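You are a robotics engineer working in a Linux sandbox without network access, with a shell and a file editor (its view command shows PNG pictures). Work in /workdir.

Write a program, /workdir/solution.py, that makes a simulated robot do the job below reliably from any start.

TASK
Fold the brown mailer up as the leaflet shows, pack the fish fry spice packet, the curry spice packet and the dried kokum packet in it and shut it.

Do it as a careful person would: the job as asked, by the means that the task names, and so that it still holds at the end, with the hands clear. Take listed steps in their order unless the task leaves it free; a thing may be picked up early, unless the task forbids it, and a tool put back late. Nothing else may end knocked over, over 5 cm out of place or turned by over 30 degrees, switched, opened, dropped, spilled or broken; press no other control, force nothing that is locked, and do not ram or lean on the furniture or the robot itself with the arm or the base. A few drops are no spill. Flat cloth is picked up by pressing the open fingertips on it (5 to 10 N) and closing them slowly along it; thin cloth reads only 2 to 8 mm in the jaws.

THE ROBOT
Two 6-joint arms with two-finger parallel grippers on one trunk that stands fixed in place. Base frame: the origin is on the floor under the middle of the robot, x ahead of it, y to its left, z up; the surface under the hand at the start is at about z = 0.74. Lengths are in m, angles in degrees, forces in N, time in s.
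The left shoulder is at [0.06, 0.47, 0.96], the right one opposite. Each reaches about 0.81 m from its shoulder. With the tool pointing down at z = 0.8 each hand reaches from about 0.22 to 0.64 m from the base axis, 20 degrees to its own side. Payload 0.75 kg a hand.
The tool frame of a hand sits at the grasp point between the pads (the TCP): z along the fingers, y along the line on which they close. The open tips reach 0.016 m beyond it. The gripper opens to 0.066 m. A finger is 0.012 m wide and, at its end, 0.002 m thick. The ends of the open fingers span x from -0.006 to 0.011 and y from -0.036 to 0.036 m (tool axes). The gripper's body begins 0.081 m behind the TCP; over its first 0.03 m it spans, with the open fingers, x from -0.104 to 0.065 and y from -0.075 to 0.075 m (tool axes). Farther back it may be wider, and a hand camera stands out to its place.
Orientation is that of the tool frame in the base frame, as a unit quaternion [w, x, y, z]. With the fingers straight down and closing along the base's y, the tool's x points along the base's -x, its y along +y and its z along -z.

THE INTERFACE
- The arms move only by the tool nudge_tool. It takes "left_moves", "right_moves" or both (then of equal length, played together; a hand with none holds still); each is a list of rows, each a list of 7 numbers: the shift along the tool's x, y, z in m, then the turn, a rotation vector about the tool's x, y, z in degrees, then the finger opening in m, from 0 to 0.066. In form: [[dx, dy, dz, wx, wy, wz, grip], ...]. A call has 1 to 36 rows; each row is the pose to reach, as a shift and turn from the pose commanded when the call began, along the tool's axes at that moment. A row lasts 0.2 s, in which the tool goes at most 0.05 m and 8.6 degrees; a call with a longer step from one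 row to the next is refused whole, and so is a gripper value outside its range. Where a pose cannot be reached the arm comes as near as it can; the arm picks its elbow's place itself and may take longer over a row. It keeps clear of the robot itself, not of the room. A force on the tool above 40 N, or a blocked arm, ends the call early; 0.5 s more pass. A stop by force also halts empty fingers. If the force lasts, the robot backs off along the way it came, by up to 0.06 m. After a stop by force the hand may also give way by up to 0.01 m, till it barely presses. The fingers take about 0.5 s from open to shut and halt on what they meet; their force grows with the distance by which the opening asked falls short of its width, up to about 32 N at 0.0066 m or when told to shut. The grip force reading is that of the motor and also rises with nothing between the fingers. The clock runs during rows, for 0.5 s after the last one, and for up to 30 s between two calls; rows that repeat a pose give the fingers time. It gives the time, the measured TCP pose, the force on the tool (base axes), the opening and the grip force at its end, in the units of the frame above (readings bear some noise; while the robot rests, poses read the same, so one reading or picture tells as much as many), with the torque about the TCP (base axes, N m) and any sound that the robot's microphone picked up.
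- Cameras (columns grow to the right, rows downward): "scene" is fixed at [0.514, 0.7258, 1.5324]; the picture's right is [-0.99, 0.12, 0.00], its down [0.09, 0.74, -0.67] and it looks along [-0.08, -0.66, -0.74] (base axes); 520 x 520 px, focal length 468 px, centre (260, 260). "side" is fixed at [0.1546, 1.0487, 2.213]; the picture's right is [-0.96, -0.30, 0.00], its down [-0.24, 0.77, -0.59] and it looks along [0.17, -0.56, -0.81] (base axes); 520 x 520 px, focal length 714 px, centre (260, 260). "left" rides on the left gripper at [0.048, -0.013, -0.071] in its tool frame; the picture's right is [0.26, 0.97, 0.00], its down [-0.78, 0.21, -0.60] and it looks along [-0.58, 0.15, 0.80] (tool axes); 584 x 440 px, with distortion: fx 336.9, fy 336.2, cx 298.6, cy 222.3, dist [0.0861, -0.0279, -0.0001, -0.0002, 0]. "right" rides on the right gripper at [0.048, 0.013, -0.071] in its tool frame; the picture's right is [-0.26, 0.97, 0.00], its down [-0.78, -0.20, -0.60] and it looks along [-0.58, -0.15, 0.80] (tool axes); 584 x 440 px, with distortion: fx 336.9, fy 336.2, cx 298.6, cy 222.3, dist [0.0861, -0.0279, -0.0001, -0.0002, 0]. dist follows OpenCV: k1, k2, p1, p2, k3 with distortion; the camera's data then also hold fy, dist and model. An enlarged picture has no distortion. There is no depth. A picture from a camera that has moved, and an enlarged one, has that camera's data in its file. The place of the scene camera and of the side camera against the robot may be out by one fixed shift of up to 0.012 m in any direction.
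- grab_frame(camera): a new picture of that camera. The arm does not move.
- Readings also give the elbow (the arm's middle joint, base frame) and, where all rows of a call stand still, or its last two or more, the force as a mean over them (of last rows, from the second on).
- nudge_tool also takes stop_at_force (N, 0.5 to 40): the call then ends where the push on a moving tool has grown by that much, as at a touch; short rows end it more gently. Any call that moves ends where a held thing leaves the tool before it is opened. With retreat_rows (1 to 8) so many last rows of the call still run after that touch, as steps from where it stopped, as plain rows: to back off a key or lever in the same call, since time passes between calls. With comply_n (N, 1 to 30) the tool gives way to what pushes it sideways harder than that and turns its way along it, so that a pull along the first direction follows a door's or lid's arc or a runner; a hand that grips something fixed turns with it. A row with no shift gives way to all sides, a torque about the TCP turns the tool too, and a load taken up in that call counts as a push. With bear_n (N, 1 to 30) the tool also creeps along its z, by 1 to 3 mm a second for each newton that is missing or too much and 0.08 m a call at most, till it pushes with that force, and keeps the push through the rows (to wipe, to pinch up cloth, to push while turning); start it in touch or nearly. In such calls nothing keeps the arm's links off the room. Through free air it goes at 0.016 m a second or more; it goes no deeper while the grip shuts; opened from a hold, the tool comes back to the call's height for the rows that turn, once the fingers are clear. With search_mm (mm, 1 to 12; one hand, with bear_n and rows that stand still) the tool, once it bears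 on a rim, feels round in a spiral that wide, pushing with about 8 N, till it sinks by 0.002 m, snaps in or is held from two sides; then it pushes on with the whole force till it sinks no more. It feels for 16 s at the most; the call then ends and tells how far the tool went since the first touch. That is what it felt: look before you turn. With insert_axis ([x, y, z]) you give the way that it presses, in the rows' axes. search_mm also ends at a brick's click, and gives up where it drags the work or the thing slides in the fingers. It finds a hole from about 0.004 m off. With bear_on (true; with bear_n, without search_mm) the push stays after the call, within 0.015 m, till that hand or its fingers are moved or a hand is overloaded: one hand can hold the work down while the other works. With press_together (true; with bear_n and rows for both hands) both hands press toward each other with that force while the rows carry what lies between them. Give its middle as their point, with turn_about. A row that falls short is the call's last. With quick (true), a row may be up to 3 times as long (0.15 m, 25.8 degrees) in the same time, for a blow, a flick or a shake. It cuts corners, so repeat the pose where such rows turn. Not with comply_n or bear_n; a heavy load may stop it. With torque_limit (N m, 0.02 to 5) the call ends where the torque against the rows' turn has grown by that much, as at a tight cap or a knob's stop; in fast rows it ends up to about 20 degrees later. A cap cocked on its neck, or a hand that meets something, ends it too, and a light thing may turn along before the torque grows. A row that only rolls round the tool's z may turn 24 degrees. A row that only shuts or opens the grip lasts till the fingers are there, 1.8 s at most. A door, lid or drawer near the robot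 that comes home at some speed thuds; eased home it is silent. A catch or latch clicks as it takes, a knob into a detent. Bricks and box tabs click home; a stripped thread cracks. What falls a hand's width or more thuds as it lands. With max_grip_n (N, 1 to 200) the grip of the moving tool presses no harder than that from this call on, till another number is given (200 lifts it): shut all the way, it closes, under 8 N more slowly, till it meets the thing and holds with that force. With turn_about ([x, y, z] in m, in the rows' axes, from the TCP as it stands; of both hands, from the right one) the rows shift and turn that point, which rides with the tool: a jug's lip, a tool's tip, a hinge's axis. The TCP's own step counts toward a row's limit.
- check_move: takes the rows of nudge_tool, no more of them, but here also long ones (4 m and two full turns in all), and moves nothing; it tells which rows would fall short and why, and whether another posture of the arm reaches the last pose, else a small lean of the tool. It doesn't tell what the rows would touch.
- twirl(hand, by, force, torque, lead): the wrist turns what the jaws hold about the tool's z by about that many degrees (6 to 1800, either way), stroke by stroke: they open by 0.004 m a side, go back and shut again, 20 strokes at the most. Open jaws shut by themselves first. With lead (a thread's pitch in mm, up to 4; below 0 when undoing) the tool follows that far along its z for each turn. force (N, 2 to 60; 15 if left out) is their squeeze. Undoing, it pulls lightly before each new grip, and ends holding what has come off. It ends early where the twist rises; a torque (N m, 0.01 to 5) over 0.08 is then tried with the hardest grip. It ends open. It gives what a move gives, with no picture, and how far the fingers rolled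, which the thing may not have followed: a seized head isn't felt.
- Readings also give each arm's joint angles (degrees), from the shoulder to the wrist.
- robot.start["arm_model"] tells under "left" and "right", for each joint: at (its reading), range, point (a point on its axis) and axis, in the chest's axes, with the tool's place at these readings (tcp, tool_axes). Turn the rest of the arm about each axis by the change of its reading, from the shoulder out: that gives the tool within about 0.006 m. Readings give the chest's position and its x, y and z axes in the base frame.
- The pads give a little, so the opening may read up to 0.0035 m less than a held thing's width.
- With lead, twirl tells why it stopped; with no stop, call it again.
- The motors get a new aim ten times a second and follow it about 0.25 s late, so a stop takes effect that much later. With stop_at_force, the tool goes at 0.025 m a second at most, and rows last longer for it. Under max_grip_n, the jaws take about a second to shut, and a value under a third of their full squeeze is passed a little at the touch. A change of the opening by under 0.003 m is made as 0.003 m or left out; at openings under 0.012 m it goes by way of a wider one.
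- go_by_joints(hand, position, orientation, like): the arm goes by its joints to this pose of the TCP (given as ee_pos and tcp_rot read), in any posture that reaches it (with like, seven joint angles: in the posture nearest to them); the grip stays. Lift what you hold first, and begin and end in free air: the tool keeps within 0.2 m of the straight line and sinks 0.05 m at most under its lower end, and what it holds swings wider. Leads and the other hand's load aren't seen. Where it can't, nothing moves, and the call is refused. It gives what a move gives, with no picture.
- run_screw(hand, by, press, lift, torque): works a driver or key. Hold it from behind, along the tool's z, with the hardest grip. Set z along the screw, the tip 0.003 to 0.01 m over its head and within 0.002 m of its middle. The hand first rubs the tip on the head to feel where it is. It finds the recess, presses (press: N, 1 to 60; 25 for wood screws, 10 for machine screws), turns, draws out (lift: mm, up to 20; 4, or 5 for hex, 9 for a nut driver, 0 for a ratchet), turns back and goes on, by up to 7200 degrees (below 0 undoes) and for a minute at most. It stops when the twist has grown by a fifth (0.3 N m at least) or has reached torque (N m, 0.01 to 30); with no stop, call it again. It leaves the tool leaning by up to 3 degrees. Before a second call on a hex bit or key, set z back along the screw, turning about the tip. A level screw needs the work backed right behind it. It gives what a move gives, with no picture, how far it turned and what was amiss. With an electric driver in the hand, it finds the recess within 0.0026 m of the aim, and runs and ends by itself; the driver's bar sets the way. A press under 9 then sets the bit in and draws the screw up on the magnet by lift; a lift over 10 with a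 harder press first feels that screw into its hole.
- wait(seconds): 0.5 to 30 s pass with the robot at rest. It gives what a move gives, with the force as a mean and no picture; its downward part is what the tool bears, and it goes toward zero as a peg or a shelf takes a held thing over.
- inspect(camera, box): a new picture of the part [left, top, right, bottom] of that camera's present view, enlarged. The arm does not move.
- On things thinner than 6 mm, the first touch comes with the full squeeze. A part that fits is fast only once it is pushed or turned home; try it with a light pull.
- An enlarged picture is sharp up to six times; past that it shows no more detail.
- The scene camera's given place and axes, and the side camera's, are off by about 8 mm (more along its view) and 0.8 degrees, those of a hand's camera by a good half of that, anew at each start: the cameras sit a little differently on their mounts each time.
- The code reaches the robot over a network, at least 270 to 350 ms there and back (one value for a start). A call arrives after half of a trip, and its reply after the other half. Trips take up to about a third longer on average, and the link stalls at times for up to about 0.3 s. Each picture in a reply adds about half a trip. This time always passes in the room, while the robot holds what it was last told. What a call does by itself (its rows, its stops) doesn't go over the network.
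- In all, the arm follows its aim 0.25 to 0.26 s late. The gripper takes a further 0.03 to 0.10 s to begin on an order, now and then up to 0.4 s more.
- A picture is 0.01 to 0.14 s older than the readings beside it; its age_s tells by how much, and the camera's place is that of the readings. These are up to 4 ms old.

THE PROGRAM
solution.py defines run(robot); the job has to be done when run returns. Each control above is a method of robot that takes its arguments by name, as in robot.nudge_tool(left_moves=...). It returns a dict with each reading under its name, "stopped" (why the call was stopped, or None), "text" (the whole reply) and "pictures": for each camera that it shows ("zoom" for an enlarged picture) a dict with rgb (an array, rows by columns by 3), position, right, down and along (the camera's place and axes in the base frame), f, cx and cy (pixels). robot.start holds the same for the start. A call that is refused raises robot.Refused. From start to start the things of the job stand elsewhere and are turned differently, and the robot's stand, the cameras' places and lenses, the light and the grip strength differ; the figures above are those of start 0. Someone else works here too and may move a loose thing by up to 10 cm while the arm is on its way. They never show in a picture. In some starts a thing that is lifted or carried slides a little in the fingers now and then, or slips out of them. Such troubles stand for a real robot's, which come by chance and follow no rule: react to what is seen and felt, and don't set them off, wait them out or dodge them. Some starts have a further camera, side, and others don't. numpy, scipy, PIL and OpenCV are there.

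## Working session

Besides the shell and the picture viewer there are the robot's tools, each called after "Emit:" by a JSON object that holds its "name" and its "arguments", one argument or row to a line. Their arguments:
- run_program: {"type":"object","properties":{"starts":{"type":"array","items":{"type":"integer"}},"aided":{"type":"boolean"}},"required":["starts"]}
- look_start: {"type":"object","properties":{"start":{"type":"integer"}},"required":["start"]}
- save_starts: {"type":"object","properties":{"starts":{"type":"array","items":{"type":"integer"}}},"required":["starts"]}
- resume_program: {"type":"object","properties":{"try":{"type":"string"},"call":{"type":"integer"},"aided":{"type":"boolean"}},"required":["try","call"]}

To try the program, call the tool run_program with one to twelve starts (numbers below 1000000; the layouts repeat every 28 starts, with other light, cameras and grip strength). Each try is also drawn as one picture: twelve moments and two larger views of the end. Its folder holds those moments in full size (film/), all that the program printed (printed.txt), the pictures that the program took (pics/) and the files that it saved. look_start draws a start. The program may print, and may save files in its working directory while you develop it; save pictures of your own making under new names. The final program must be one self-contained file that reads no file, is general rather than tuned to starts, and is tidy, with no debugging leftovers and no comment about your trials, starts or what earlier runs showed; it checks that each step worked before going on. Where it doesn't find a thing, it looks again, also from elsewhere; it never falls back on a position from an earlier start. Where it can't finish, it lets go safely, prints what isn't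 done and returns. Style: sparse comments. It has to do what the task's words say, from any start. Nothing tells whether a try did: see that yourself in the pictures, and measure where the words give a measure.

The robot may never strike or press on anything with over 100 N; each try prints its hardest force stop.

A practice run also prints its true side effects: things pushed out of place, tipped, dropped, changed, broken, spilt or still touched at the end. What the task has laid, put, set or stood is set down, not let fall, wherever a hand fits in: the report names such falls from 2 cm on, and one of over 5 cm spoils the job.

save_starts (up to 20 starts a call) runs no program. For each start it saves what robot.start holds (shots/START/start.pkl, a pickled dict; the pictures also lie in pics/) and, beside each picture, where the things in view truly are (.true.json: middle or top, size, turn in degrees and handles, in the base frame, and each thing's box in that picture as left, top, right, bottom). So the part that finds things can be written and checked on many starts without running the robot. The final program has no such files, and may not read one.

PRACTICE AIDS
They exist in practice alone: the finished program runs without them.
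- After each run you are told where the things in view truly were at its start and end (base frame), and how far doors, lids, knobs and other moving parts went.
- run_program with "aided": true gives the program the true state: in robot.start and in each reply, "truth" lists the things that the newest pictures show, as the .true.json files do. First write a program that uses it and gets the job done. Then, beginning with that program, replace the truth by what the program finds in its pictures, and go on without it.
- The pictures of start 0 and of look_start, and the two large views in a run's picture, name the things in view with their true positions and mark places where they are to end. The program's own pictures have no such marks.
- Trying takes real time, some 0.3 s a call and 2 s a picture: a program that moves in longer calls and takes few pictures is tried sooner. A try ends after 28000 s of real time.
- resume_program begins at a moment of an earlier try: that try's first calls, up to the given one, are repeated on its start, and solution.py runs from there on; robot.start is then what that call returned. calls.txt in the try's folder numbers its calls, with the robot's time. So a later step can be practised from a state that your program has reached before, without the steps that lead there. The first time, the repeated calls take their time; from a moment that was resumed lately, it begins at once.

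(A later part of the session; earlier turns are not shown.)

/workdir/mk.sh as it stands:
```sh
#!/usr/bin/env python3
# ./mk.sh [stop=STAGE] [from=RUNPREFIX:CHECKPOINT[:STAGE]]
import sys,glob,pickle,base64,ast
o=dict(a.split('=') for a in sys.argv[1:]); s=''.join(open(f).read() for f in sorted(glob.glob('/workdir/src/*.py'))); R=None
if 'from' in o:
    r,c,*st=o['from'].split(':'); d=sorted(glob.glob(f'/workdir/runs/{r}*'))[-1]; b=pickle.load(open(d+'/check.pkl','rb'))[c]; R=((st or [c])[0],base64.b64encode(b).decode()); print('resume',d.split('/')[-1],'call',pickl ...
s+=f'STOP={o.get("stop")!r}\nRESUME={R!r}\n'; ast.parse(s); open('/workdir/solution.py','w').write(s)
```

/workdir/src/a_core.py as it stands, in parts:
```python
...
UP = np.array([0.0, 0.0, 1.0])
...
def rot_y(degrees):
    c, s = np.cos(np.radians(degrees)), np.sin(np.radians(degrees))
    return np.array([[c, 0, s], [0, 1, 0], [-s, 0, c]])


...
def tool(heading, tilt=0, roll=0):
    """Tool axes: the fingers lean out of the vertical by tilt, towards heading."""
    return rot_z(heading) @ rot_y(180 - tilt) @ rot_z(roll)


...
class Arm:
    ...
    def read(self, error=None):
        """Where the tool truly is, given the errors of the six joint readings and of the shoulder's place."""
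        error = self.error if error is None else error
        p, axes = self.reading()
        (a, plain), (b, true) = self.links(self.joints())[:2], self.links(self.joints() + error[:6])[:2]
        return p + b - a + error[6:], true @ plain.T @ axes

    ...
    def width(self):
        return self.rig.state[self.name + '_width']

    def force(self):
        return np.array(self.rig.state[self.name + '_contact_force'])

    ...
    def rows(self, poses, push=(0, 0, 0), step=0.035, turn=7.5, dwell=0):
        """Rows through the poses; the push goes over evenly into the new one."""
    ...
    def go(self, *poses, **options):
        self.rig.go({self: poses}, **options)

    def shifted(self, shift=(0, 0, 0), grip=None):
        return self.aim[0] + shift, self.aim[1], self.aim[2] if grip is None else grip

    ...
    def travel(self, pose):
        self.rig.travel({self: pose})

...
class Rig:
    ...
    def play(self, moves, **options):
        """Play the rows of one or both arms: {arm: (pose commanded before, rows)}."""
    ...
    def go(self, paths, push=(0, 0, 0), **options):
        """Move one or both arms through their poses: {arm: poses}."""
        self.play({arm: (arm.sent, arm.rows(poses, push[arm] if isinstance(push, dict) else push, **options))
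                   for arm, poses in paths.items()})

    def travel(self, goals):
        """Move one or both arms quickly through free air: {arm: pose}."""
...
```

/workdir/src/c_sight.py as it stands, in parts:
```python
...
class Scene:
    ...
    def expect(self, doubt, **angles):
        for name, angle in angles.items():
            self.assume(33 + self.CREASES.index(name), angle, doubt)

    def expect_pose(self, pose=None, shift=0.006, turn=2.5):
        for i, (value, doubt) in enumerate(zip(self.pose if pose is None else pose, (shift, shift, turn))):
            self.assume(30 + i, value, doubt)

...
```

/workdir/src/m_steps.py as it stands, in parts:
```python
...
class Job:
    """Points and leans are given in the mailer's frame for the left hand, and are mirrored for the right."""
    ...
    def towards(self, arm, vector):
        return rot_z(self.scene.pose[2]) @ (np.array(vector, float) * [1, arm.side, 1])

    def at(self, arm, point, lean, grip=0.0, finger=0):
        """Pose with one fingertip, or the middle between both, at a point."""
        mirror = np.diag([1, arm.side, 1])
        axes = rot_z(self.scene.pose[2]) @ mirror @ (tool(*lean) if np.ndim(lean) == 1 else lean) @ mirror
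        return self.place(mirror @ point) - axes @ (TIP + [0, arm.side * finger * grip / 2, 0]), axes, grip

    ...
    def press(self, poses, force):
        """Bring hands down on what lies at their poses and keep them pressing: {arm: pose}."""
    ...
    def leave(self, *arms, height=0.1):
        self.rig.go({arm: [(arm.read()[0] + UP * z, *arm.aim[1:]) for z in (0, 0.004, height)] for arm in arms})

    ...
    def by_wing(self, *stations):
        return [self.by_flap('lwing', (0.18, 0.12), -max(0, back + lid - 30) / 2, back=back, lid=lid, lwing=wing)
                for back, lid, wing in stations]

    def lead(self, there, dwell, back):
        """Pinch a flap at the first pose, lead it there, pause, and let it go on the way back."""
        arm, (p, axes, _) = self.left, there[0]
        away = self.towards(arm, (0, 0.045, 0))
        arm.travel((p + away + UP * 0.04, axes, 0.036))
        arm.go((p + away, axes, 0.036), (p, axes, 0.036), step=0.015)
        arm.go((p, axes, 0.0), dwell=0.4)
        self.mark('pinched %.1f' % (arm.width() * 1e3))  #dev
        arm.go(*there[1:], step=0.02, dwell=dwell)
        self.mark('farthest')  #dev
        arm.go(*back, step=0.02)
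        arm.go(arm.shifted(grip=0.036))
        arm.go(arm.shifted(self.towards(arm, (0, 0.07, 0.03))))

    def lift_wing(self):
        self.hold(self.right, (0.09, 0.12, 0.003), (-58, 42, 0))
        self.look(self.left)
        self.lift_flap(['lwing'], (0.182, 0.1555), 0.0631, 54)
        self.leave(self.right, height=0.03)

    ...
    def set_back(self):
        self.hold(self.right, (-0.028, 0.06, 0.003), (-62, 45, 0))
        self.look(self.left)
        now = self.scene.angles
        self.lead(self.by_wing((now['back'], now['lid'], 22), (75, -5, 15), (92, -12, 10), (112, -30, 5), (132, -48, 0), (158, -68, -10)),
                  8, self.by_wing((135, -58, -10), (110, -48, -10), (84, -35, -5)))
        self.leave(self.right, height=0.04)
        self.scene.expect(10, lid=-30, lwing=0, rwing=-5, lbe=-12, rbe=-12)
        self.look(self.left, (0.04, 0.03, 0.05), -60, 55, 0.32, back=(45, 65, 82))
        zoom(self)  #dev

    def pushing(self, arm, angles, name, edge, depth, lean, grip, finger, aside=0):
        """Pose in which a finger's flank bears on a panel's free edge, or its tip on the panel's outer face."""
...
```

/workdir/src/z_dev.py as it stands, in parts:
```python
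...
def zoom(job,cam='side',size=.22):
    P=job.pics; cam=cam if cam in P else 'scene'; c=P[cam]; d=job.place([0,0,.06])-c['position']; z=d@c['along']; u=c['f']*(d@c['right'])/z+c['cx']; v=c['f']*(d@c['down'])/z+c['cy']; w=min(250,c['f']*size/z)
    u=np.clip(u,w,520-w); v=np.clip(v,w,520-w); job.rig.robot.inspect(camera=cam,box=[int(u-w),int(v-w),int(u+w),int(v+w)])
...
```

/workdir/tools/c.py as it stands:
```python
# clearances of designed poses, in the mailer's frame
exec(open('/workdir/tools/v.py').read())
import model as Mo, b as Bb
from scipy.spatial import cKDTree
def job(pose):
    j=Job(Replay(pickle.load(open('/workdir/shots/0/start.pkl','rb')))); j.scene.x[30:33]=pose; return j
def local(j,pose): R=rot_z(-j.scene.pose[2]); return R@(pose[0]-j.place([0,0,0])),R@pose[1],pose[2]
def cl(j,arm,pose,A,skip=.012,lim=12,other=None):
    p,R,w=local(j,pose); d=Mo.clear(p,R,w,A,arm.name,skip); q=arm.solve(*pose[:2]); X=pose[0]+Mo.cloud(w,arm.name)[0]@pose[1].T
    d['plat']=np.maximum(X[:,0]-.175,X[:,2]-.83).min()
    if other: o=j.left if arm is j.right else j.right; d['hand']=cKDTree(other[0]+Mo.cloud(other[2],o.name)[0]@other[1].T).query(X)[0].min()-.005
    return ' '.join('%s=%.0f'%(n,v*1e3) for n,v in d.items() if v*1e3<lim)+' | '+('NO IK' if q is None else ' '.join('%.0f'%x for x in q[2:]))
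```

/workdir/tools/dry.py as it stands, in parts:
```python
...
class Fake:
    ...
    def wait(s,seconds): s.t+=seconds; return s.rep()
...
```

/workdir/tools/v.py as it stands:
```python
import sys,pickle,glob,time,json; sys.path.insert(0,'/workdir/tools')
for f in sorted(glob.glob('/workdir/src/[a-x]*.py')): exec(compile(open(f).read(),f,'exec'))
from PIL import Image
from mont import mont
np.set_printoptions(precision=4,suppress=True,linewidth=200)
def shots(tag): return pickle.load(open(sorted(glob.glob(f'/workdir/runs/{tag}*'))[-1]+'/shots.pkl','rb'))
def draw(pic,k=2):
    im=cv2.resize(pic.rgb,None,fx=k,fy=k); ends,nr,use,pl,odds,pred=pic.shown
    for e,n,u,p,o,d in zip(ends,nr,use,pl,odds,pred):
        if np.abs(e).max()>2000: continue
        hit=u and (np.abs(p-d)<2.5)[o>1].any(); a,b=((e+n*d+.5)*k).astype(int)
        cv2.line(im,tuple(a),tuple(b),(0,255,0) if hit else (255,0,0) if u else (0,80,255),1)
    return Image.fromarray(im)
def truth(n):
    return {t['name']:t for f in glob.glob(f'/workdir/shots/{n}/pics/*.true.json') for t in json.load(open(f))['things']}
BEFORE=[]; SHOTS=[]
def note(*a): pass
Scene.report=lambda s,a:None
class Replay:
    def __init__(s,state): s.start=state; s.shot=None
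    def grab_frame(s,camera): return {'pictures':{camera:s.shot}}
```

Emit:
{"name": "resume_program", "arguments": {
  "try": "032_start23",
  "call": 156,
  "aided": true
}}

```text
start 23: the program ran to its end; ended at 291 s after 6 calls; force stops 1, the hardest at 43 N; side effects: spice mailer front is still touched; spice mailer left side is still touched; spice mailer left inner is still touched; picture: runs/037_start23/film.png
truly, at the start (base frame, m): brown mailer middle [0.397, 0.313, 0.741], turned -111.0 degrees; fish fry spice packet middle [0.327, -0.259, 0.752], turned 6.0 degrees; brown mailer inside top [0.4, 0.312, 0.743], turned -111.0 degrees; curry spice packet middle [0.322, -0.164, 0.752], turned -1.0 degrees; dried kokum packet middle [0.317, -0.069, 0.752], turned 5.0 degrees; narrow parcel tray middle [0.322, -0.164, 0.745], turned 3.0 degrees; brown mailer right front ear middle [0.272, 0.23, 0.741], turned to -0.0 degrees (shut 90.0, open 0.0); brown mailer right outer wall middle [0.347, 0.183, 0.741], turned to -0.0 degrees (shut 90.0, open 0.0); brown mailer right inner wall middle [0.319, 0.109, 0.741], turned to 0.0 degrees (shut 90.0, open 0.0); brown mailer front wall middle [0.315, 0.345, 0.741], turned to -0.0 degrees (shut 90.0, open 0.0); brown mailer right wall top middle [0.332, 0.145, 0.741], turned to 0.0 degrees (shut 90.0, open 0.0); brown mailer right back ear middle [0.434, 0.168, 0.741], turned to 0.0 degrees (shut 90.0, open 0.0); brown mailer back wall middle [0.479, 0.282, 0.741], turned to -0.0 degrees (shut 90.0, open 0.0); brown mailer left front ear middle [0.359, 0.459, 0.741], turned to -0.0 degrees (shut 90.0, open 0.0); brown mailer right lid wing middle [0.516, 0.141, 0.741], turned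 to 0.0 degrees (shut 90.0, open 0.0); brown mailer left outer wall middle [0.446, 0.444, 0.741], turned to -0.0 degrees (shut 90.0, open 0.0)
truly, at the end (base frame, m): brown mailer middle [0.399, 0.239, 0.742], turned -100.0 degrees; fish fry spice packet middle [0.324, -0.267, 0.752], turned 5.0 degrees; brown mailer inside top [0.402, 0.238, 0.743], turned -100.0 degrees; curry spice packet middle [0.32, -0.172, 0.752], turned -2.0 degrees; dried kokum packet middle [0.317, -0.077, 0.752], turned 4.0 degrees; brown mailer left outer wall middle [0.417, 0.343, 0.778], turned to 85.8 degrees (shut 90.0, open 0.0); brown mailer left front ear middle [0.387, 0.342, 0.777], turned to 90.3 degrees (shut 90.0, open 0.0); brown mailer left wall top middle [0.417, 0.344, 0.818], turned to 27.3 degrees (shut 90.0, open 0.0); brown mailer left inner wall middle [0.412, 0.315, 0.8], turned to 102.8 degrees (shut 90.0, open 0.0); brown mailer left back ear middle [0.451, 0.332, 0.78], turned to 88.4 degrees (shut 90.0, open 0.0); brown mailer front wall middle [0.348, 0.248, 0.778], turned to 89.9 degrees (shut 90.0, open 0.0); brown mailer right front ear middle [0.325, 0.127, 0.777], turned to -3.4 degrees (shut 90.0, open 0.0); brown mailer left lid wing middle [0.516, 0.339, 0.848], turned to -2.7 degrees (shut 90.0, open 0.0); brown mailer right outer wall middle [0.375, 0.101, 0.742], turned to 0.2 degrees (shut 90.0, open 0.0); brown mailer back wall middle [0.456, 0.229, 0.778], turned to 79.6 degrees (shut 90.0, open 0.0); brown mailer right back ear middle [0.442, 0.108, 0.775], turned to -17.9 degrees (shut 90.0, open 0.0)
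truly, parts that move: brown mailer right front ear turns from 90 (shut) to 0 (open) degrees: -0 at the start, -3.4 to -0 on the way, -3.4 at the end; brown mailer right outer wall turns from 90 (shut) to 0 (open) degrees: -0 at the start, -0 to 0.2 on the way, 0.2 at the end; brown mailer right inner wall turns from 90 (shut) to 0 (open) degrees: 0 at the start, 0 to 0 on the way, 0 at the end; brown mailer front wall turns from 90 (shut) to 0 (open) degrees: -0 at the start, -0 to 90.3 on the way, 89.9 at the end; brown mailer right wall top turns from 90 (shut) to 0 (open) degrees: 0 at the start, 0 to 0 on the way, 0 at the end; brown mailer right back ear turns from 90 (shut) to 0 (open) degrees: 0 at the start, -17.9 to 0 on the way, -17.9 at the end; brown mailer back wall turns from 90 (shut) to 0 (open) degrees: -0 at the start, -0 to 80.9 on the way, 79.6 at the end; brown mailer left front ear turns from 90 (shut) to 0 (open) degrees: -0 at the start, -0 to 90.3 on the way, 90.3 at the end
FAILED Trouble('a move was cut short')
```

```bash
cd /workdir && ./nt | sed 's/lwing.*//';  ./lg | grep -v '^##' | grep -i -E 'sound|click|heard|LEAN'
```

```text
== 037_start23
156 278s >> exp
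158 tilted | 398 239 -1 -10/0 back=79 front=90 lbe=89 lfe=90 lin=73 lout=89 ltop=30 
159 n 10 [1. 1. -1.] F [-2. 3. 14.] w 3.2 | 398 239 -1 -10/0 back=79 front=90 lbe=90 lfe=90 lin=88 lout=90 ltop=62 
160 n 16 [2. 1. 1.] F [-2. 6. 24.] w 5.1 | 398 238 -1 -10/0 back=79 front=90 lbe=90 lfe=90 lin=88 lout=90 ltop=66 
161 n 19 [2. . 3.] F [-5. 5. 30.] w 6.0 | 398 238 -1 -10/0 back=80 front=90 lbe=90 lfe=90 lin=88 lout=90 ltop=68 
FAILED Trouble('a move was cut short') [('exp', 980), ('go', 182), ('go', 242), ('play', 238)]
```

```bash
cd /workdir && ./nt 026 | sed -n '/set_back/,/raise_front/p'; ./lg 1 026 | grep -B3 -A4 'farthest' | tail -12; cat tools/model.py | head -70
```

```text
59 102s >> set_back
63 look l 113 3 1 .5 back=37(37) lwing=19?
66 pinched | 393 246 -1 -7/0 back=37 lwing=22
68 farthest | 391 247 -1 -6/0 back=150 lbe=-38 lid=-60 lwing=-12 rbe=-38 rwing=-23
74 look l 62/132/134 2 -1 .8 back=81(81) lid=-32(-32) lbe=-21 lwing=4(-3)? rbe=-19(-18) rwing=-9(-10)
75 134s >> raise_front
## 66 pinched | 393 246 -1 -7/0 back=37 lwing=22
67 121s l [403 381 845] [2 2 10] F [-2 4 18] w2.2 | 391 247 -1 -6/0 back=148 lbe=-33 lid=-59 lwing=-12 rbe=-33 rwing=-22
68 125s l [402 381 843] [2 2 9] F [-2 3 17] w2.2 | 391 247 -1 -6/0 back=150 lbe=-38 lid=-60 lwing=-12 rbe=-38 rwing=-23
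## 68 farthest | 391 247 -1 -6/0 back=150 lbe=-38 lid=-60 lwing=-12 rbe=-38 rwing=-23
69 128s l [510 372 857] [-2 3 0] F [-4 -2 1] w1.9 | 391 247 -1 -6/0 back=82 lbe=-18 lid=-33 lwing=-5 rbe=-18
70 129s l [512 371 858] [0 2 1] F [-1 0 1] w40.0 | 391 247 -1 -6/0 back=81 lbe=-18 lid=-32 lwing=-3 rbe=-18
71 130s l [521 441 888] [1 2 0] F [-3 -1 2] w40.0 | 391 247 -1 -6/0 back=81 lbe=-18 lid=-32 lwing=-3 rbe=-18 rwing=-10
72 132s r [351 181 801] [-1 -1 -1] F [2 4 -2] w0.0 | 390 246 -1 -6/0 back=81 lbe=-18 lid=-32 lwing=-3 rbe=-18 rwing=-10
import sys; sys.path.insert(0,'/workdir/tools')
from b import *
from PIL import Image, ImageDraw
def _panels():
    P={'base':(None,None,None,[(-.0515,-.103),(.0515,-.103),(.0515,.103),(-.0515,.103)])}
    rect=lambda x0,x1,y0,y1:[(x0,y0),(x1,y0),(x1,y1),(x0,y1)]
    P['front']=('base',(-.0515,0),(0,1),rect(-.125,-.0515,-.1,.1))
    P['back']=('base',(.0515,0),(0,-1),rect(.0515,.125,-.1,.1))
    P['lid']=('back',(.125,0),(0,-1),rect(.125,.224,-.0924,.0924))
    P['tuck']=('lid',(.224,0),(0,-1),[(.224,-.088),(.272,-.088),(.286,-.082),(.292,-.068),(.292,.068),(.286,.082),(.272,.088),(.224,.088)])
    for n,s in (('l',1),('r',-1)):
        m=lambda Q,k=1:[(k*x,s*y) for x,y in Q]
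        ear=[(.0545,.1),(.1225,.1),(.1225,.12),(.105,.148),(.0545,.148)]
        P[n+'fe']=('front',(0,s*.1),(s,0),m(ear,-1)); P[n+'be']=('back',(0,s*.1),(s,0),m(ear))
        P[n+'out']=('base',(0,s*.1032),(s,0),m(rect(-.053,.053,.1032,.1763)))
        P[n+'top']=(n+'out',(0,s*.1763),(s,0),m(rect(-.049,.049,.1763,.1833)))
        P[n+'in']=(n+'top',(0,s*.1833),(s,0),m([(-.049,.1833),(.049,.1833),(.0465,.2555),(-.0465,.2555)]))
        P[n+'wing']=('lid',(0,s*.0924),(s,0),m([(.127,.0924),(.217,.0924),(.194,.156),(.17,.155),(.143,.126)]))
    return P
PANELS=_panels()
def frames(A):
    F={}
    for n,(par,piv,ax,poly) in PANELS.items():
        if par is None: F[n]=(np.eye(3),np.array([0,0,.0015])); continue
        R,t=F[par]; Q=Rv(np.radians(A.get(n,0))*np.array([*ax,0.])); p=np.array([*piv,0.])
        F[n]=(R@Q,t+R@(p-Q@p))
    return F
def _hp(poly):
    V=np.array(poly); E=np.roll(V,-1,0)-V; N=np.c_[E[:,1],-E[:,0]]; N/=np.linalg.norm(N,axis=1)[:,None]
    if (N@(V.mean(0))-(N*V).sum(1)).max()>0: N=-N
    return N,(N*V).sum(1)
HP={n:_hp(p[3]) for n,p in PANELS.items()}
def pdist(X,F,n):
    R,t=F[n]; L=(X-t)@R; N,c=HP[n]; d=(L[...,:2]@N.T-c).max(-1); z=np.abs(L[...,2])-.0015
    return np.where((d<0)&(z<0),np.maximum(d,z),np.hypot(np.maximum(d,0),np.maximum(z,0)))
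def _box(x,y,z,h):
    ax=[np.linspace(a,b,int(np.ceil((b-a)/h))+1) for a,b in(x,y,z)]; G=np.stack(np.meshgrid(*ax,indexing='ij'),-1).reshape(-1,3)
    on=sum((G[:,i]==ax[i][0])|(G[:,i]==ax[i][-1]) for i in range(3))
    return G[on>=2]
def cloud(w,hand='left',h=.005):
    P=[];S=[]
    for s in np.arange(0,.0971,h*.8):
        x0,x1=-.006-.316*min(s,.076),.006+.276*min(s,.076); y0,y1=w/2+.052*s,w/2+.002+.36*min(s,.065)
        for k in(1,-1):
            for x in(x0,(x0+x1)/2,x1):
                for y in(y0,y1): P.append([x,k*y,.016-s]); S.append(s)
    cy=-.013*SIDE[hand]
    B=np.vstack([_box((-.025,.025),(-.075,.075),(-.107,-.081),h),_box((-.04,.03),(-.035,.035),(-.14,-.107),h*1.5),_box((-.108,-.06),(-.022,.022),(-.14,-.09),h),_box((-.06,-.03),(-.022,.022),(-.14,-.11),h*1.5),_box((.04,.065),(cy-.018,cy+.018),(-.097,-.071),h),_box((-.03,.03),(-.035,.035),(-.225,-.14),h*2)])
    return np.vstack([P,B]),np.r_[S,np.full(len(B),.1)]
def clear(p,R,w,A,hand='left',skip=.012,only=None):
    C,S=cloud(w,hand); X=p+C@R.T; F=frames(A); X=X[S>=skip]
    d={n:pdist(X,F,n).min() for n in PANELS}; d['table']=X[:,2].min()
    return d
def show(scenes,out='/workdir/view/m1.png',views=((0,0),(90,0),(0,90)),px=220,k=520,c=(0,0,.1)):
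    im=Image.new('RGB',(px*len(scenes),px*len(views)),'white'); D=ImageDraw.Draw(im)
    for i,(A,hands,*lab) in enumerate(scenes):
        F=frames(A)
        for j,(az,el) in enumerate(views):
            V=Rz(az)@Ry(el); f=lambda X:[(i*px+px/2-k*q[1],j*px+px/2-k*q[2]) for q in (np.atleast_2d(X)-c)@V]
            for n,pp in PANELS.items():
                R,t=F[n]; Q=f(np.c_[pp[3],np.zeros(len(pp[3]))]@R.T+t); D.line(Q+Q[:1],fill=(160,90,0))
            for p,R,w,h in hands:
                for u,v in f(p+cloud(w,h)[0]@R.T): D.point((u,v),fill=(0,0,200) if h=='left' else (0,120,0))
        if lab: D.text((i*px+3,3),str(lab[0]),fill='black')
    im.save(out)
def plan(way,hand,c,yaw,azs=range(-180,180,15),tilts=range(0,71,10),rolls=range(-180,180,45),cap=.02,lam=.00004,ign=()):
    """way: (tip point in box frame, tip offset y, opening, angles, ignored panels)"""
    G=[(a,t,r) for a in azs for t in tilts for r in rolls if t>0 or a==list(azs)[0] or (a-list(azs)[0])<45]
    Rs=np.array([tool(*g) for g in G]); M=Rz(yaw); cost=[]; Q=[]; info=[]
    for P,y,w,A,ig in way:
```

```bash
cd /workdir && rm src/x_exp.py && python3 - <<'E'
import re
s=open('src/m_steps.py').read()
a=s.index('    def lead(self'); b=s.index('    def lift_wing')
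s=s[:a]+'''    def pinch(self, pose):
        """Take a flap on the left between the fingertips, coming from the left."""
        arm, (p, axes, _) = self.left, pose
        away = self.towards(arm, (0, 0.045, 0))
        arm.travel((p + away + UP * 0.04, axes, 0.036))
        arm.go((p + away, axes, 0.036), (p, axes, 0.036), step=0.015)
        arm.go((p, axes, 0.0), dwell=0.4)
        self.mark('pinched %.1f' % (arm.width() * 1e3))  #dev

    def unpinch(self, *poses):
        arm = self.left
        self.mark('farthest')  #dev
        arm.go(*poses, step=0.02)
        arm.go(arm.shifted(grip=0.036))
        arm.go(arm.shifted(self.towards(arm, (0, 0.07, 0.03))))

    def lead(self, there, dwell, back):
        """Pinch a flap at the first pose, lead it there, pause, and let it go on the way back."""
        self.pinch(there[0])
        self.left.go(*there[1:], step=0.02, dwell=dwell)
        self.unpinch(*back)

'''+s[b:]
a=s.index("        self.lead(self.by_wing((now['back']"); b=s.index("        self.scene.expect(10, lid=-30")
s=s[:a]+'''        self.pinch(*self.by_wing((now['back'], now['lid'], 22)))
        self.left.go(*self.by_wing((75, -5, 15), (92, -12, 10), (112, -30, 5), (132, -46, 0), (150, -60, -10)), step=0.02)
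        self.mark('over')  #dev
        self.leave(self.right, height=0.01)
        self.right.go(self.right.shifted(self.towards(self.right, (-0.03, 0.07, 0.06))))
        self.mark('alone')  #dev
        for n in (8, 14, 18):  #dev
            self.left.go(*self.by_wing((168, -76, -15)), push=-UP * n, step=0.004, dwell=4)
            self.mark('n %d %s %s' % (n, self.left.force(), ((self.left.read()[0] - self.left.aim[0]) * 1e3).round()))  #dev
        self.left.go(*self.by_wing((150, -66, -10)), step=0.004)
        self.unpinch(*self.by_wing((130, -58, -10), (110, -50, -10), (90, -40, -5)))
        self.scene.expect_pose(shift=0.012, turn=4)
'''+s[b:]
s=s.replace("self.scene.expect(10, lid=-30, lwing=0, rwing=-5, lbe=-12, rbe=-12)","self.scene.expect(10, lid=-38, lwing=-5, rwing=-8, lbe=-28, rbe=-28)").replace("back=(45, 65, 82))","back=(45, 70, 88))")
open('src/m_steps.py','w').write(s)
E
./mk.sh stop=lift_front && python3 tools/dry.py 23 && ./mk.sh from=026_start23:set_back stop=lift_front
```

```text
23 59 calls 137 s  9x LEAN right 4.5 45.0 [0.33 0.2  0.75]
resume 026_start23 call 59
```

Emit:
{"name": "resume_program", "arguments": {
  "try": "026_start23",
  "call": 59,
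  "aided": true
}}

```text
start 23: the program ran to its end; ended at 145 s after 20 calls; force stops 0; side effects: none; picture: runs/038_start23/film.png
truly, at the start (base frame, m): brown mailer middle [0.397, 0.313, 0.741], turned -111.0 degrees; fish fry spice packet middle [0.327, -0.259, 0.752], turned 6.0 degrees; brown mailer inside top [0.4, 0.312, 0.743], turned -111.0 degrees; curry spice packet middle [0.322, -0.164, 0.752], turned -1.0 degrees; dried kokum packet middle [0.317, -0.069, 0.752], turned 5.0 degrees; narrow parcel tray middle [0.322, -0.164, 0.745], turned 3.0 degrees; brown mailer right front ear middle [0.272, 0.23, 0.741], turned to -0.0 degrees (shut 90.0, open 0.0); brown mailer right outer wall middle [0.347, 0.183, 0.741], turned to -0.0 degrees (shut 90.0, open 0.0); brown mailer right inner wall middle [0.319, 0.109, 0.741], turned to 0.0 degrees (shut 90.0, open 0.0); brown mailer front wall middle [0.315, 0.345, 0.741], turned to -0.0 degrees (shut 90.0, open 0.0); brown mailer right wall top middle [0.332, 0.145, 0.741], turned to 0.0 degrees (shut 90.0, open 0.0); brown mailer right back ear middle [0.434, 0.168, 0.741], turned to 0.0 degrees (shut 90.0, open 0.0); brown mailer back wall middle [0.479, 0.282, 0.741], turned to -0.0 degrees (shut 90.0, open 0.0); brown mailer left front ear middle [0.359, 0.459, 0.741], turned to -0.0 degrees (shut 90.0, open 0.0); brown mailer right lid wing middle [0.516, 0.141, 0.741], turned to 0.0 degrees (shut 90.0, open 0.0); brown mailer left outer wall middle [0.446, 0.444, 0.741], turned to -0.0 degrees (shut 90.0, open 0.0)
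truly, at the end (base frame, m): brown mailer middle [0.476, 0.179, 0.742], turned -57.0 degrees; fish fry spice packet middle [0.327, -0.259, 0.752], turned 6.0 degrees; brown mailer inside top [0.48, 0.181, 0.743], turned -57.0 degrees; curry spice packet middle [0.322, -0.164, 0.752], turned -1.0 degrees; dried kokum packet middle [0.317, -0.069, 0.752], turned 5.0 degrees; brown mailer front wall middle [0.403, 0.132, 0.742], turned to -0.1 degrees (shut 90.0, open 0.0); brown mailer left front ear middle [0.337, 0.236, 0.744], turned to 7.2 degrees (shut 90.0, open 0.0); brown mailer left inner wall middle [0.359, 0.362, 0.756], turned to 0.9 degrees (shut 90.0, open 0.0); brown mailer left lid wing middle [0.5, 0.336, 0.844], turned to -1.3 degrees (shut 90.0, open 0.0); brown mailer right front ear middle [0.47, 0.029, 0.742], turned to 0.6 degrees (shut 90.0, open 0.0); brown mailer left wall top middle [0.379, 0.33, 0.75], turned to 0.8 degrees (shut 90.0, open 0.0); brown mailer left outer wall middle [0.401, 0.297, 0.746], turned to 6.6 degrees (shut 90.0, open 0.0); brown mailer left back ear middle [0.466, 0.317, 0.774], turned to -17.5 degrees (shut 90.0, open 0.0); brown mailer back wall middle [0.526, 0.211, 0.777], turned to 77.6 degrees (shut 90.0, open 0.0); brown mailer right outer wall middle [0.552, 0.062, 0.742], turned to -0.0 degrees (shut 90.0, open 0.0); brown mailer lid middle [0.565, 0.236, 0.845], turned to -37.6 degrees (shut 90.0, open 0.0)
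truly, parts that move: brown mailer right front ear turns from 90 (shut) to 0 (open) degrees: -0 at the start, -6.6 to 0.6 on the way, 0.6 at the end; brown mailer right outer wall turns from 90 (shut) to 0 (open) degrees: -0 at the start, -0.6 to 0.1 on the way, -0 at the end; brown mailer right inner wall turns from 90 (shut) to 0 (open) degrees: 0 at the start, 0 to 0.2 on the way, 0 at the end; brown mailer front wall turns from 90 (shut) to 0 (open) degrees: -0 at the start, -0.1 to 0.2 on the way, -0.1 at the end; brown mailer right wall top turns from 90 (shut) to 0 (open) degrees: 0 at the start, -0.2 to 0 on the way, -0.1 at the end; brown mailer right back ear turns from 90 (shut) to 0 (open) degrees: 0 at the start, -48 to 0.1 on the way, -25.2 at the end; brown mailer back wall turns from 90 (shut) to 0 (open) degrees: -0 at the start, -0 to 138.6 on the way, 77.6 at the end; brown mailer left front ear turns from 90 (shut) to 0 (open) degrees: -0 at the start, -0 to 18.2 on the way, 7.2 at the end
```

```bash
cd /workdir && ./nt
```

```text
== 038_start23
59 102s >> set_back
63 look l 100 3 1 .5 back=37(37) lwing=19?
66 pinched 1.9 | 393 246 -1 -7/0 back=37 lwing=22
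67 over | 389 249 -1 -5/0 back=136 lbe=-2 lid=-47 lwing=-14 rbe=-2 rwing=-7
69 alone | 397 244 5 -2/3 lbe=-7 lid=-50 lout=3 lwing=-16 rbe=-7
70 n 8 [-2.9 7.7 24.9] [9. 13. 8.] | 398 246 20 -2/12 lbe=-35 lout=12 lwing=-21 rbe=-42
71 n 14 [.6 8.3 23.] [7. 13. 2.] | 402 240 32 0/19 lbe=-35 lout=19 lwing=-20 rbe=-45 rfe=-4
72 n 18 [.9 8.9 25.5] [6. 14. -.] | 402 241 34 0/19 lbe=-35 lfe=18 lout=20 lwing=-20 rbe=-48 rfe=-7
73 farthest | 393 218 38 3/21 lbe=-23 lid=-50 lout=20 lwing=-15 rbe=-25
78 look l -5/-10/-12 -80 68 -39.5 back=88(78)? lid=-38(-38)? lfe=-0(7) lbe=-28(-18)? lout=0(7) lwing=-5(-1)? rbe=-28? rwing=-8?
79 144s >> lift_front
```

```bash
cd /workdir && cat > /tmp/t.py <<'E'
exec(open('/workdir/tools/c.py').read())
j=job((0.395,0.243,-7)); r=j.right; l=j.left
A=dict(back=90,lid=-32,front=92,rbe=-8,rfe=-25,rwing=-10)
for Y,z,T in ((.085,.02,50),(.085,.03,55),(.085,.04,60),(.08,.045,65),(.075,.05,70),(.08,.05,75),(.07,.04,70)):
  for g in (0.003,0.03):
    p=j.at(r,(.0515,Y,z),(-90,T,0),g); print(Y,z,T,g,cl(j,r,p,A,skip=.0,lim=16))
print()
for f,e in ((146,-25),(160,-50),(170,-70)):
  A=dict(back=81,lid=-32,front=f,rbe=-18,rfe=e,lfe=e,rwing=-10)
  lp=j.pushing(l,{'front':f},'front',(-0.125,-0.025),.014,(0,28),.03,1)
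  print(f,'L',cl(j,l,lp,A))
  for X,Y,h in ((.024,.093,-76),(.036,.095,-80),(.036,.095,-86)):
    print('  ',X,Y,h,cl(j,r,j.at(r,(X,Y,.003),(h,45,0)),A,skip=0,other=lp))
E
python3 /tmp/t.py
```

```text
0.085 0.02 50 0.003 base=15 back=-0 lid=12 rbe=-1 rwing=-1 | NO IK
0.085 0.02 50 0.03 base=15 back=13 rbe=10 rwing=-1 | NO IK
0.085 0.03 55 0.003 back=-0 lid=11 rbe=-1 rwing=-1 | 48 62 29 -78
0.085 0.03 55 0.03 back=13 rbe=10 rwing=-1 | 48 62 29 -78
0.085 0.04 60 0.003 back=-0 lid=8 rbe=-1 rwing=-1 | 52 78 28 -94
0.085 0.04 60 0.03 back=13 lid=16 rbe=10 rwing=-1 | 52 78 28 -94
0.08 0.045 65 0.003 back=-0 lid=4 rbe=-1 rwing=-1 | 53 91 29 -106
0.08 0.045 65 0.03 back=13 lid=15 rbe=10 rwing=-1 | 53 91 29 -106
0.075 0.05 70 0.003 back=-0 lid=2 rbe=-1 rwing=-1 | 53 103 31 -117
0.075 0.05 70 0.03 back=13 lid=12 rbe=10 rwing=-1 | 53 103 31 -117
0.08 0.05 75 0.003 back=-0 lid=5 rbe=-1 rout=10 rtop=9 rin=10 rwing=-0 table=12 | 56 115 35 -129
0.08 0.05 75 0.03 back=13 lid=15 rbe=10 rout=10 rtop=9 rin=10 rwing=-1 table=12 | 56 115 35 -129
0.07 0.04 70 0.003 back=-0 lid=5 rbe=-1 rout=8 rtop=9 rin=11 rwing=-1 table=11 | NO IK
0.07 0.04 70 0.03 back=13 lid=15 rbe=11 rout=8 rtop=9 rin=11 rwing=-1 table=11 | NO IK

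146 L front=12 | NO IK
   0.024 0.093 -76 base=-1 front=0 rfe=-1 rout=2 table=1 hand=7 | 54 24 19 -30
   0.036 0.095 -80 base=-1 front=9 back=9 rfe=9 rbe=9 rout=2 rwing=8 table=1 | 51 32 23 -42
   0.036 0.095 -86 base=-1 front=10 back=8 rbe=8 rout=2 rwing=5 table=1 | 48 38 28 -52
160 L front=11 | NO IK
   0.024 0.093 -76 base=-1 front=0 rfe=-1 rout=2 table=1 hand=7 | 54 24 19 -30
   0.036 0.095 -80 base=-1 front=8 back=9 rfe=7 rbe=9 rout=2 rwing=8 table=1 | 51 32 23 -42
   0.036 0.095 -86 base=-1 front=9 back=8 rfe=10 rbe=8 rout=2 rwing=5 table=1 | 48 38 28 -52
170 L front=9 | NO IK
   0.024 0.093 -76 base=-1 front=-1 rfe=-1 rout=2 table=1 hand=9 | 54 24 19 -30
   0.036 0.095 -80 base=-1 front=6 back=9 rfe=6 rbe=9 rout=2 rwing=8 table=1 | 51 32 23 -42
   0.036 0.095 -86 base=-1 front=7 back=8 rfe=8 rbe=8 rout=2 rwing=5 table=1 | 48 38 28 -52
```

```bash
cd /workdir && python3 - <<'E'
s=open('src/m_steps.py').read()
a=s.index("        self.left.go(*self.by_wing((75, -5, 15)"); b=s.index("        self.scene.expect(10, lid=-38")
s=s[:a]+'''        self.left.go(*self.by_wing((75, -5, 15), (92, -12, 10), (112, -30, 5), (132, -46, 0)), step=0.02)
        self.mark('over')  #dev
        self.left.go(*self.by_wing((100, -38, 0), (70, -24, 0)), step=0.02)
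        self.leave(self.right, height=0.015)
        self.mark('alone')  #dev
        self.press({self.right: self.at(self.right, (-0.058, 0.06, 0.003), (-52, 45, 0))}, 18)
        self.left.go(*self.by_wing((100, -38, 0), (132, -50, -5), (150, -62, -10)), push=-UP * 8, step=0.02)
        self.mark('150')  #dev
        for n in (10, 14, 18):  #dev
            self.left.go(*self.by_wing((170, -78, -15)), push=-UP * n, step=0.004, dwell=4)
            self.mark('n %d %s %s' % (n, self.left.force(), ((self.left.read()[0] - self.left.aim[0]) * 1e3).round()))  #dev
        zoom(self)  #dev
        self.left.go(*self.by_wing((150, -66, -10)), step=0.004)
        self.unpinch(*self.by_wing((130, -58, -10), (110, -50, -10), (92, -41, -5)))
        self.leave(self.right, height=0.04)
'''+s[b:]
open('src/m_steps.py','w').write(s)
E
./mk.sh stop=lift_front && python3 tools/dry.py 23 && ./mk.sh from=026_start23:set_back stop=lift_front
```

```text
23 63 calls 145 s  15x LEAN right 4.5 45.0 [0.33 0.2  0.75]
resume 026_start23 call 59
```

Emit:
{"name": "resume_program", "arguments": {
  "try": "026_start23",
  "call": 59,
  "aided": true
}}

```text
start 23: the program ran to its end; ended at 133 s after 15 calls; force stops 1, the hardest at 40 N; side effects: spice mailer front is still touched; spice mailer left dust is still touched; picture: runs/039_start23/film.png
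truly, at the start (base frame, m): brown mailer middle [0.397, 0.313, 0.741], turned -111.0 degrees; fish fry spice packet middle [0.327, -0.259, 0.752], turned 6.0 degrees; brown mailer inside top [0.4, 0.312, 0.743], turned -111.0 degrees; curry spice packet middle [0.322, -0.164, 0.752], turned -1.0 degrees; dried kokum packet middle [0.317, -0.069, 0.752], turned 5.0 degrees; narrow parcel tray middle [0.322, -0.164, 0.745], turned 3.0 degrees; brown mailer right front ear middle [0.272, 0.23, 0.741], turned to -0.0 degrees (shut 90.0, open 0.0); brown mailer right outer wall middle [0.347, 0.183, 0.741], turned to -0.0 degrees (shut 90.0, open 0.0); brown mailer right inner wall middle [0.319, 0.109, 0.741], turned to 0.0 degrees (shut 90.0, open 0.0); brown mailer front wall middle [0.315, 0.345, 0.741], turned to -0.0 degrees (shut 90.0, open 0.0); brown mailer right wall top middle [0.332, 0.145, 0.741], turned to 0.0 degrees (shut 90.0, open 0.0); brown mailer right back ear middle [0.434, 0.168, 0.741], turned to 0.0 degrees (shut 90.0, open 0.0); brown mailer back wall middle [0.479, 0.282, 0.741], turned to -0.0 degrees (shut 90.0, open 0.0); brown mailer left front ear middle [0.359, 0.459, 0.741], turned to -0.0 degrees (shut 90.0, open 0.0); brown mailer right lid wing middle [0.516, 0.141, 0.741], turned to 0.0 degrees (shut 90.0, open 0.0); brown mailer left outer wall middle [0.446, 0.444, 0.741], turned to -0.0 degrees (shut 90.0, open 0.0)
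truly, at the end (base frame, m): brown mailer middle [0.38, 0.247, 0.742], turned -93.0 degrees; fish fry spice packet middle [0.326, -0.259, 0.752], turned 6.0 degrees; brown mailer inside top [0.384, 0.246, 0.743], turned -93.0 degrees; curry spice packet middle [0.321, -0.165, 0.752], turned -1.0 degrees; dried kokum packet middle [0.317, -0.07, 0.752], turned 5.0 degrees; brown mailer left lid wing middle [0.394, 0.363, 0.825], turned to -22.1 degrees (shut 90.0, open 0.0); brown mailer left back ear middle [0.414, 0.364, 0.77], turned to -33.8 degrees (shut 90.0, open 0.0); brown mailer right front ear middle [0.286, 0.129, 0.743], turned to 1.2 degrees (shut 90.0, open 0.0); brown mailer front wall middle [0.292, 0.252, 0.742], turned to 0.1 degrees (shut 90.0, open 0.0); brown mailer right outer wall middle [0.372, 0.107, 0.743], turned to 0.1 degrees (shut 90.0, open 0.0); brown mailer left outer wall middle [0.388, 0.386, 0.742], turned to 0.3 degrees (shut 90.0, open 0.0); brown mailer back wall middle [0.4, 0.246, 0.761], turned to 149.0 degrees (shut 90.0, open 0.0); brown mailer right back ear middle [0.402, 0.128, 0.773], turned to -39.4 degrees (shut 90.0, open 0.0); brown mailer right lid wing middle [0.371, 0.129, 0.828], turned to 0.1 degrees (shut 90.0, open 0.0); brown mailer lid middle [0.378, 0.247, 0.829], turned to -69.7 degrees (shut 90.0, open 0.0); brown mailer left wall top middle [0.39, 0.426, 0.742], turned to -0.1 degrees (shut 90.0, open 0.0)
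truly, parts that move: brown mailer right front ear turns from 90 (shut) to 0 (open) degrees: -0 at the start, -0 to 1.2 on the way, 1.2 at the end; brown mailer right outer wall turns from 90 (shut) to 0 (open) degrees: -0 at the start, -0 to 0.7 on the way, 0.1 at the end; brown mailer right inner wall turns from 90 (shut) to 0 (open) degrees: 0 at the start, -0.6 to 0.1 on the way, -0.6 at the end; brown mailer front wall turns from 90 (shut) to 0 (open) degrees: -0 at the start, -0 to 5 on the way, 0.1 at the end; brown mailer right wall top turns from 90 (shut) to 0 (open) degrees: 0 at the start, -0.9 to 0 on the way, -0.9 at the end; brown mailer right back ear turns from 90 (shut) to 0 (open) degrees: 0 at the start, -44.6 to 0.1 on the way, -39.4 at the end; brown mailer back wall turns from 90 (shut) to 0 (open) degrees: -0 at the start, -0 to 151.3 on the way, 149 at the end; brown mailer left front ear turns from 90 (shut) to 0 (open) degrees: -0 at the start, -0 to 0.1 on the way, 0.1 at the end
FAILED Trouble('a move was cut short')
```

```bash
cd /workdir && ./nt
```

```text
== 039_start23
59 102s >> set_back
63 look l 97 3 1 .4 back=37(37) lwing=19?
66 pinched 1.9 | 393 247 -1 -7/0 back=37 lwing=22
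67 over | 391 248 -1 -6/0 back=106 lid=-12 lwing=4
69 alone | 379 246 5 -5/2 back=51 lid=-6 lwing=-2
72 150 | 378 247 -1 -4/0 back=136 lid=-53 lwing=-18
73 n 10 [.5 1. 36.9] [4. -2. 13.] | 378 247 -1 -4/0 back=151 lbe=-34 lid=-74 lwing=-24 rbe=-45
FAILED Trouble('a move was cut short') [('set_back', 879), ('go', 182), ('go', 242), ('play', 238)]
```

```bash
cd /workdir && python3 - <<'E'
s=open('src/m_steps.py').read()
a=s.index("        self.pinch(*self.by_wing((now['back']"); b=s.index("        self.scene.expect(10, lid=-38")
s=s[:a]+'''        self.lead(self.by_wing((now['back'], now['lid'], 22), (75, -5, 15), (92, -12, 10), (112, -30, 5), (132, -48, 0), (158, -68, -10)),
                  8, self.by_wing((135, -58, -10), (110, -48, -10), (84, -35, -5)))
        self.leave(self.right, height=0.04)
'''+s[b:]
s=s.replace("self.scene.expect(10, lid=-38, lwing=-5, rwing=-8, lbe=-28, rbe=-28)","self.scene.expect(10, lid=-30, lwing=0, rwing=-5, lbe=-15, rbe=-15)").replace("back=(45, 70, 88))","back=(45, 65, 82))")
open('src/m_steps.py','w').write(s)
E
cat > src/x_exp.py <<'E'
def exp(self):
    a = self.left
    def rock(tilt, d=0.018, g=0.0):
        c, s = np.cos(np.radians(tilt)), np.sin(np.radians(tilt))
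        w = max(0.0095, (0.0095 + d * s) / c - 0.092 * d)
        return self.at(a, (-0.018, 0.0952 + c * w / 2, 0.0755 - (d + 0.0095 * s) / c + s * w / 2), rot_y(-6) @ tool(-90, -tilt, -90), g)
    a.go(a.shifted(grip=0.018), dwell=0.4)
    a.go(rock(-4, g=0.018), step=0.01); self.mark('up')
    a.go(rock(-4), dwell=0.8); self.mark('shut')
    for t in (4, 10, 16, 22):
        a.go(rock(t), push=-UP * 5, turn=3, dwell=0.4)
        self.mark('t %d %s F %s w %.1f' % (t, ((a.read()[0] - a.aim[0]) * 1e3).round(), a.force().round(), a.width() * 1e3))
    zoom(self)
    a.go(a.shifted(grip=0.04), dwell=0.6); self.mark('40')
Job.STAGES += (exp,)
E
./mk.sh from=032:end:exp
```

```text
resume 032_start23 call 156
```

Emit:
{"name": "resume_program", "arguments": {
  "try": "032_start23",
  "call": 156,
  "aided": true
}}

```text
start 23: the program ran to its end; ended at 293 s after 9 calls; force stops 0; side effects: spice mailer front is still touched; spice mailer left inner is still touched; picture: runs/040_start23/film.png
truly, at the start (base frame, m): brown mailer middle [0.397, 0.313, 0.741], turned -111.0 degrees; fish fry spice packet middle [0.327, -0.259, 0.752], turned 6.0 degrees; brown mailer inside top [0.4, 0.312, 0.743], turned -111.0 degrees; curry spice packet middle [0.322, -0.164, 0.752], turned -1.0 degrees; dried kokum packet middle [0.317, -0.069, 0.752], turned 5.0 degrees; narrow parcel tray middle [0.322, -0.164, 0.745], turned 3.0 degrees; brown mailer right front ear middle [0.272, 0.23, 0.741], turned to -0.0 degrees (shut 90.0, open 0.0); brown mailer right outer wall middle [0.347, 0.183, 0.741], turned to -0.0 degrees (shut 90.0, open 0.0); brown mailer right inner wall middle [0.319, 0.109, 0.741], turned to 0.0 degrees (shut 90.0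, open 0.0); brown mailer front wall middle [0.315, 0.345, 0.741], turned to -0.0 degrees (shut 90.0, open 0.0); brown mailer right wall top middle [0.332, 0.145, 0.741], turned to 0.0 degrees (shut 90.0, open 0.0); brown mailer right back ear middle [0.434, 0.168, 0.741], turned to 0.0 degrees (shut 90.0, open 0.0); brown mailer back wall middle [0.479, 0.282, 0.741], turned to -0.0 degrees (shut 90.0, open 0.0); brown mailer left front ear middle [0.359, 0.459, 0.741], turned to -0.0 degrees (shut 90.0, open 0.0); brown mailer right lid wing middle [0.516, 0.141, 0.741], turned to 0.0 degrees (shut 90.0, open 0.0); brown mailer left outer wall middle [0.446, 0.444, 0.741], turned to -0.0 degrees (shut 90.0, open 0.0)
truly, at the end (base frame, m): brown mailer middle [0.398, 0.239, 0.741], turned -100.0 degrees; fish fry spice packet middle [0.324, -0.267, 0.752], turned 5.0 degrees; brown mailer inside top [0.402, 0.238, 0.743], turned -100.0 degrees; curry spice packet middle [0.32, -0.172, 0.752], turned -2.0 degrees; dried kokum packet middle [0.317, -0.077, 0.752], turned 4.0 degrees; brown mailer left wall top middle [0.416, 0.34, 0.817], turned to 46.3 degrees (shut 90.0, open 0.0); brown mailer left inner wall middle [0.412, 0.319, 0.789], turned to 104.4 degrees (shut 90.0, open 0.0); brown mailer left outer wall middle [0.416, 0.341, 0.778], turned to 88.5 degrees (shut 90.0, open 0.0); brown mailer left front ear middle [0.387, 0.342, 0.776], turned to 89.6 degrees (shut 90.0, open 0.0); brown mailer front wall middle [0.348, 0.247, 0.778], turned to 90.1 degrees (shut 90.0, open 0.0); brown mailer left back ear middle [0.45, 0.331, 0.78], turned to 89.1 degrees (shut 90.0, open 0.0); brown mailer right front ear middle [0.325, 0.127, 0.776], turned to -3.4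 degrees (shut 90.0, open 0.0); brown mailer left lid wing middle [0.514, 0.339, 0.849], turned to -2.7 degrees (shut 90.0, open 0.0); brown mailer back wall middle [0.455, 0.229, 0.778], turned to 80.6 degrees (shut 90.0, open 0.0); brown mailer right outer wall middle [0.374, 0.101, 0.742], turned to 0.2 degrees (shut 90.0, open 0.0); brown mailer right back ear middle [0.441, 0.108, 0.775], turned to -17.9 degrees (shut 90.0, open 0.0)
truly, parts that move: brown mailer right front ear turns from 90 (shut) to 0 (open) degrees: -0 at the start, -3.4 to -0 on the way, -3.4 at the end; brown mailer right outer wall turns from 90 (shut) to 0 (open) degrees: -0 at the start, -0 to 0.2 on the way, 0.2 at the end; brown mailer right inner wall turns from 90 (shut) to 0 (open) degrees: 0 at the start, 0 to 0 on the way, 0 at the end; brown mailer front wall turns from 90 (shut) to 0 (open) degrees: -0 at the start, -0 to 90.3 on the way, 90.1 at the end; brown mailer right wall top turns from 90 (shut) to 0 (open) degrees: 0 at the start, 0 to 0 on the way, 0 at the end; brown mailer right back ear turns from 90 (shut) to 0 (open) degrees: 0 at the start, -17.9 to 0 on the way, -17.9 at the end; brown mailer back wall turns from 90 (shut) to 0 (open) degrees: -0 at the start, -0 to 80.9 on the way, 80.6 at the end; brown mailer left front ear turns from 90 (shut) to 0 (open) degrees: -0 at the start, -0 to 90.2 on the way, 89.6 at the end
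```

```bash
cd /workdir && ./nt | sed 's/lwing.*//';  ./lg | grep -v '^##' | grep -i -E 'sound|click|heard|LEAN'
```

```text
== 040_start23
156 278s >> exp
158 up | 398 239 0 -10/0 back=80 front=90 lbe=89 lfe=90 lin=119 lout=90 ltop=40 
159 shut | 398 239 0 -10/0 back=81 front=90 lbe=90 lfe=90 lin=124 lout=90 ltop=50 
160 t 4 [-3. 3. -1.] F [-6. 4. 6.] w 8.6 | 398 239 -1 -10/0 back=81 front=90 lbe=90 lfe=90 lin=120 lout=90 ltop=60 
161 t 10 [-3. 3. -1.] F [-6. 4. 5.] w 9.6 | 398 239 -1 -10/0 back=81 front=90 lbe=90 lfe=90 lin=119 lout=90 ltop=61 
162 t 16 [-2. 2. -1.] F [-6. 3. 7.] w 11.8 | 398 239 -1 -10/0 back=81 front=90 lbe=90 lfe=90 lin=119 lout=90 ltop=61 
163 t 22 [-2. 2. -1.] F [-7. 5. 6.] w 14.1 | 398 239 -1 -10/0 back=81 front=90 lbe=90 lfe=90 lin=119 lout=90 ltop=61 
165 40 | 398 239 -1 -10/0 back=81 front=90 lbe=89 lfe=90 lin=104 lout=88 ltop=46 
165 293s >> end
```

```bash
cd /workdir && cat > src/x_exp.py <<'E'
def exp(self):
    a = self.left
    def deep(z, g, y=0.1): return self.at(a, (-0.018, y, z), rot_y(-6) @ tool(-90, 0, -90), g)
    def far(y, z, tilt, g): return self.at(a, (-0.018, y, z), rot_y(-6) @ tool(-90, tilt, -90), g, -1)
    def clamp(y, z, tilt, out=0.1045): return far(y, z, tilt, (out - y) / np.cos(np.radians(tilt)))
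    def m(t): self.mark('%s %s F %s w %.1f' % (t, ((a.read()[0] - a.aim[0]) * 1e3).round(), a.force().round(), (a.width() - a.aim[2]) * 1e3))
    a.go(a.shifted(grip=0.016), dwell=0.4)
    a.go(clamp(0.085, 0.05, 0), clamp(0.085, 0.066, 20), clamp(0.086, 0.074, 45), clamp(0.087, 0.079, 62), step=0.01)
    a.go(clamp(0.087, 0.073, 62), push=self.towards(a, (0, -0.4, -1)) * 5, step=0.002, dwell=0.4); m(5)
    for n, z, y in ((9, 0.070, 0.086), (13, 0.068, 0.085), (16, 0.066, 0.085), (19, 0.064, 0.085)):
        a.go(clamp(y, z, 62, 0.112), push=self.towards(a, (0, -0.5, -1)) * n, step=0.002, dwell=0.4); m(n)
    zoom(self)
    self.rig.robot.wait(seconds=6)
    self.mark('waited')
    a.go(clamp(0.086, 0.071, 62), push=self.towards(a, (0, -0.4, -1)) * 6, step=0.003); m('less')
    a.go(clamp(0.087, 0.079, 62), step=0.003); self.mark('released')
    a.go(clamp(0.086, 0.074, 45), clamp(0.085, 0.066, 20), clamp(0.085, 0.05, 0), deep(0.04, 0.022, 0.096), step=0.01); self.mark('back')
    a.go(deep(0.04, 0.016, 0.097)); self.mark('16')
    a.go(deep(0.04, 0.012, 0.099)); self.mark('12')
    self.rig.play({a: (a.sent, a.rows([deep(0.04, 0)], dwell=1))}, max_grip_n=6); self.mark('shut')
    a.go(deep(0.028, 0), push=-UP * 12, step=0.002); self.mark('drag')
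    a.go(a.shifted(grip=0.04), dwell=0.6); self.mark('40')
Job.STAGES += (exp,)
E
./mk.sh from=032:end:exp
```

```text
resume 032_start23 call 156
```

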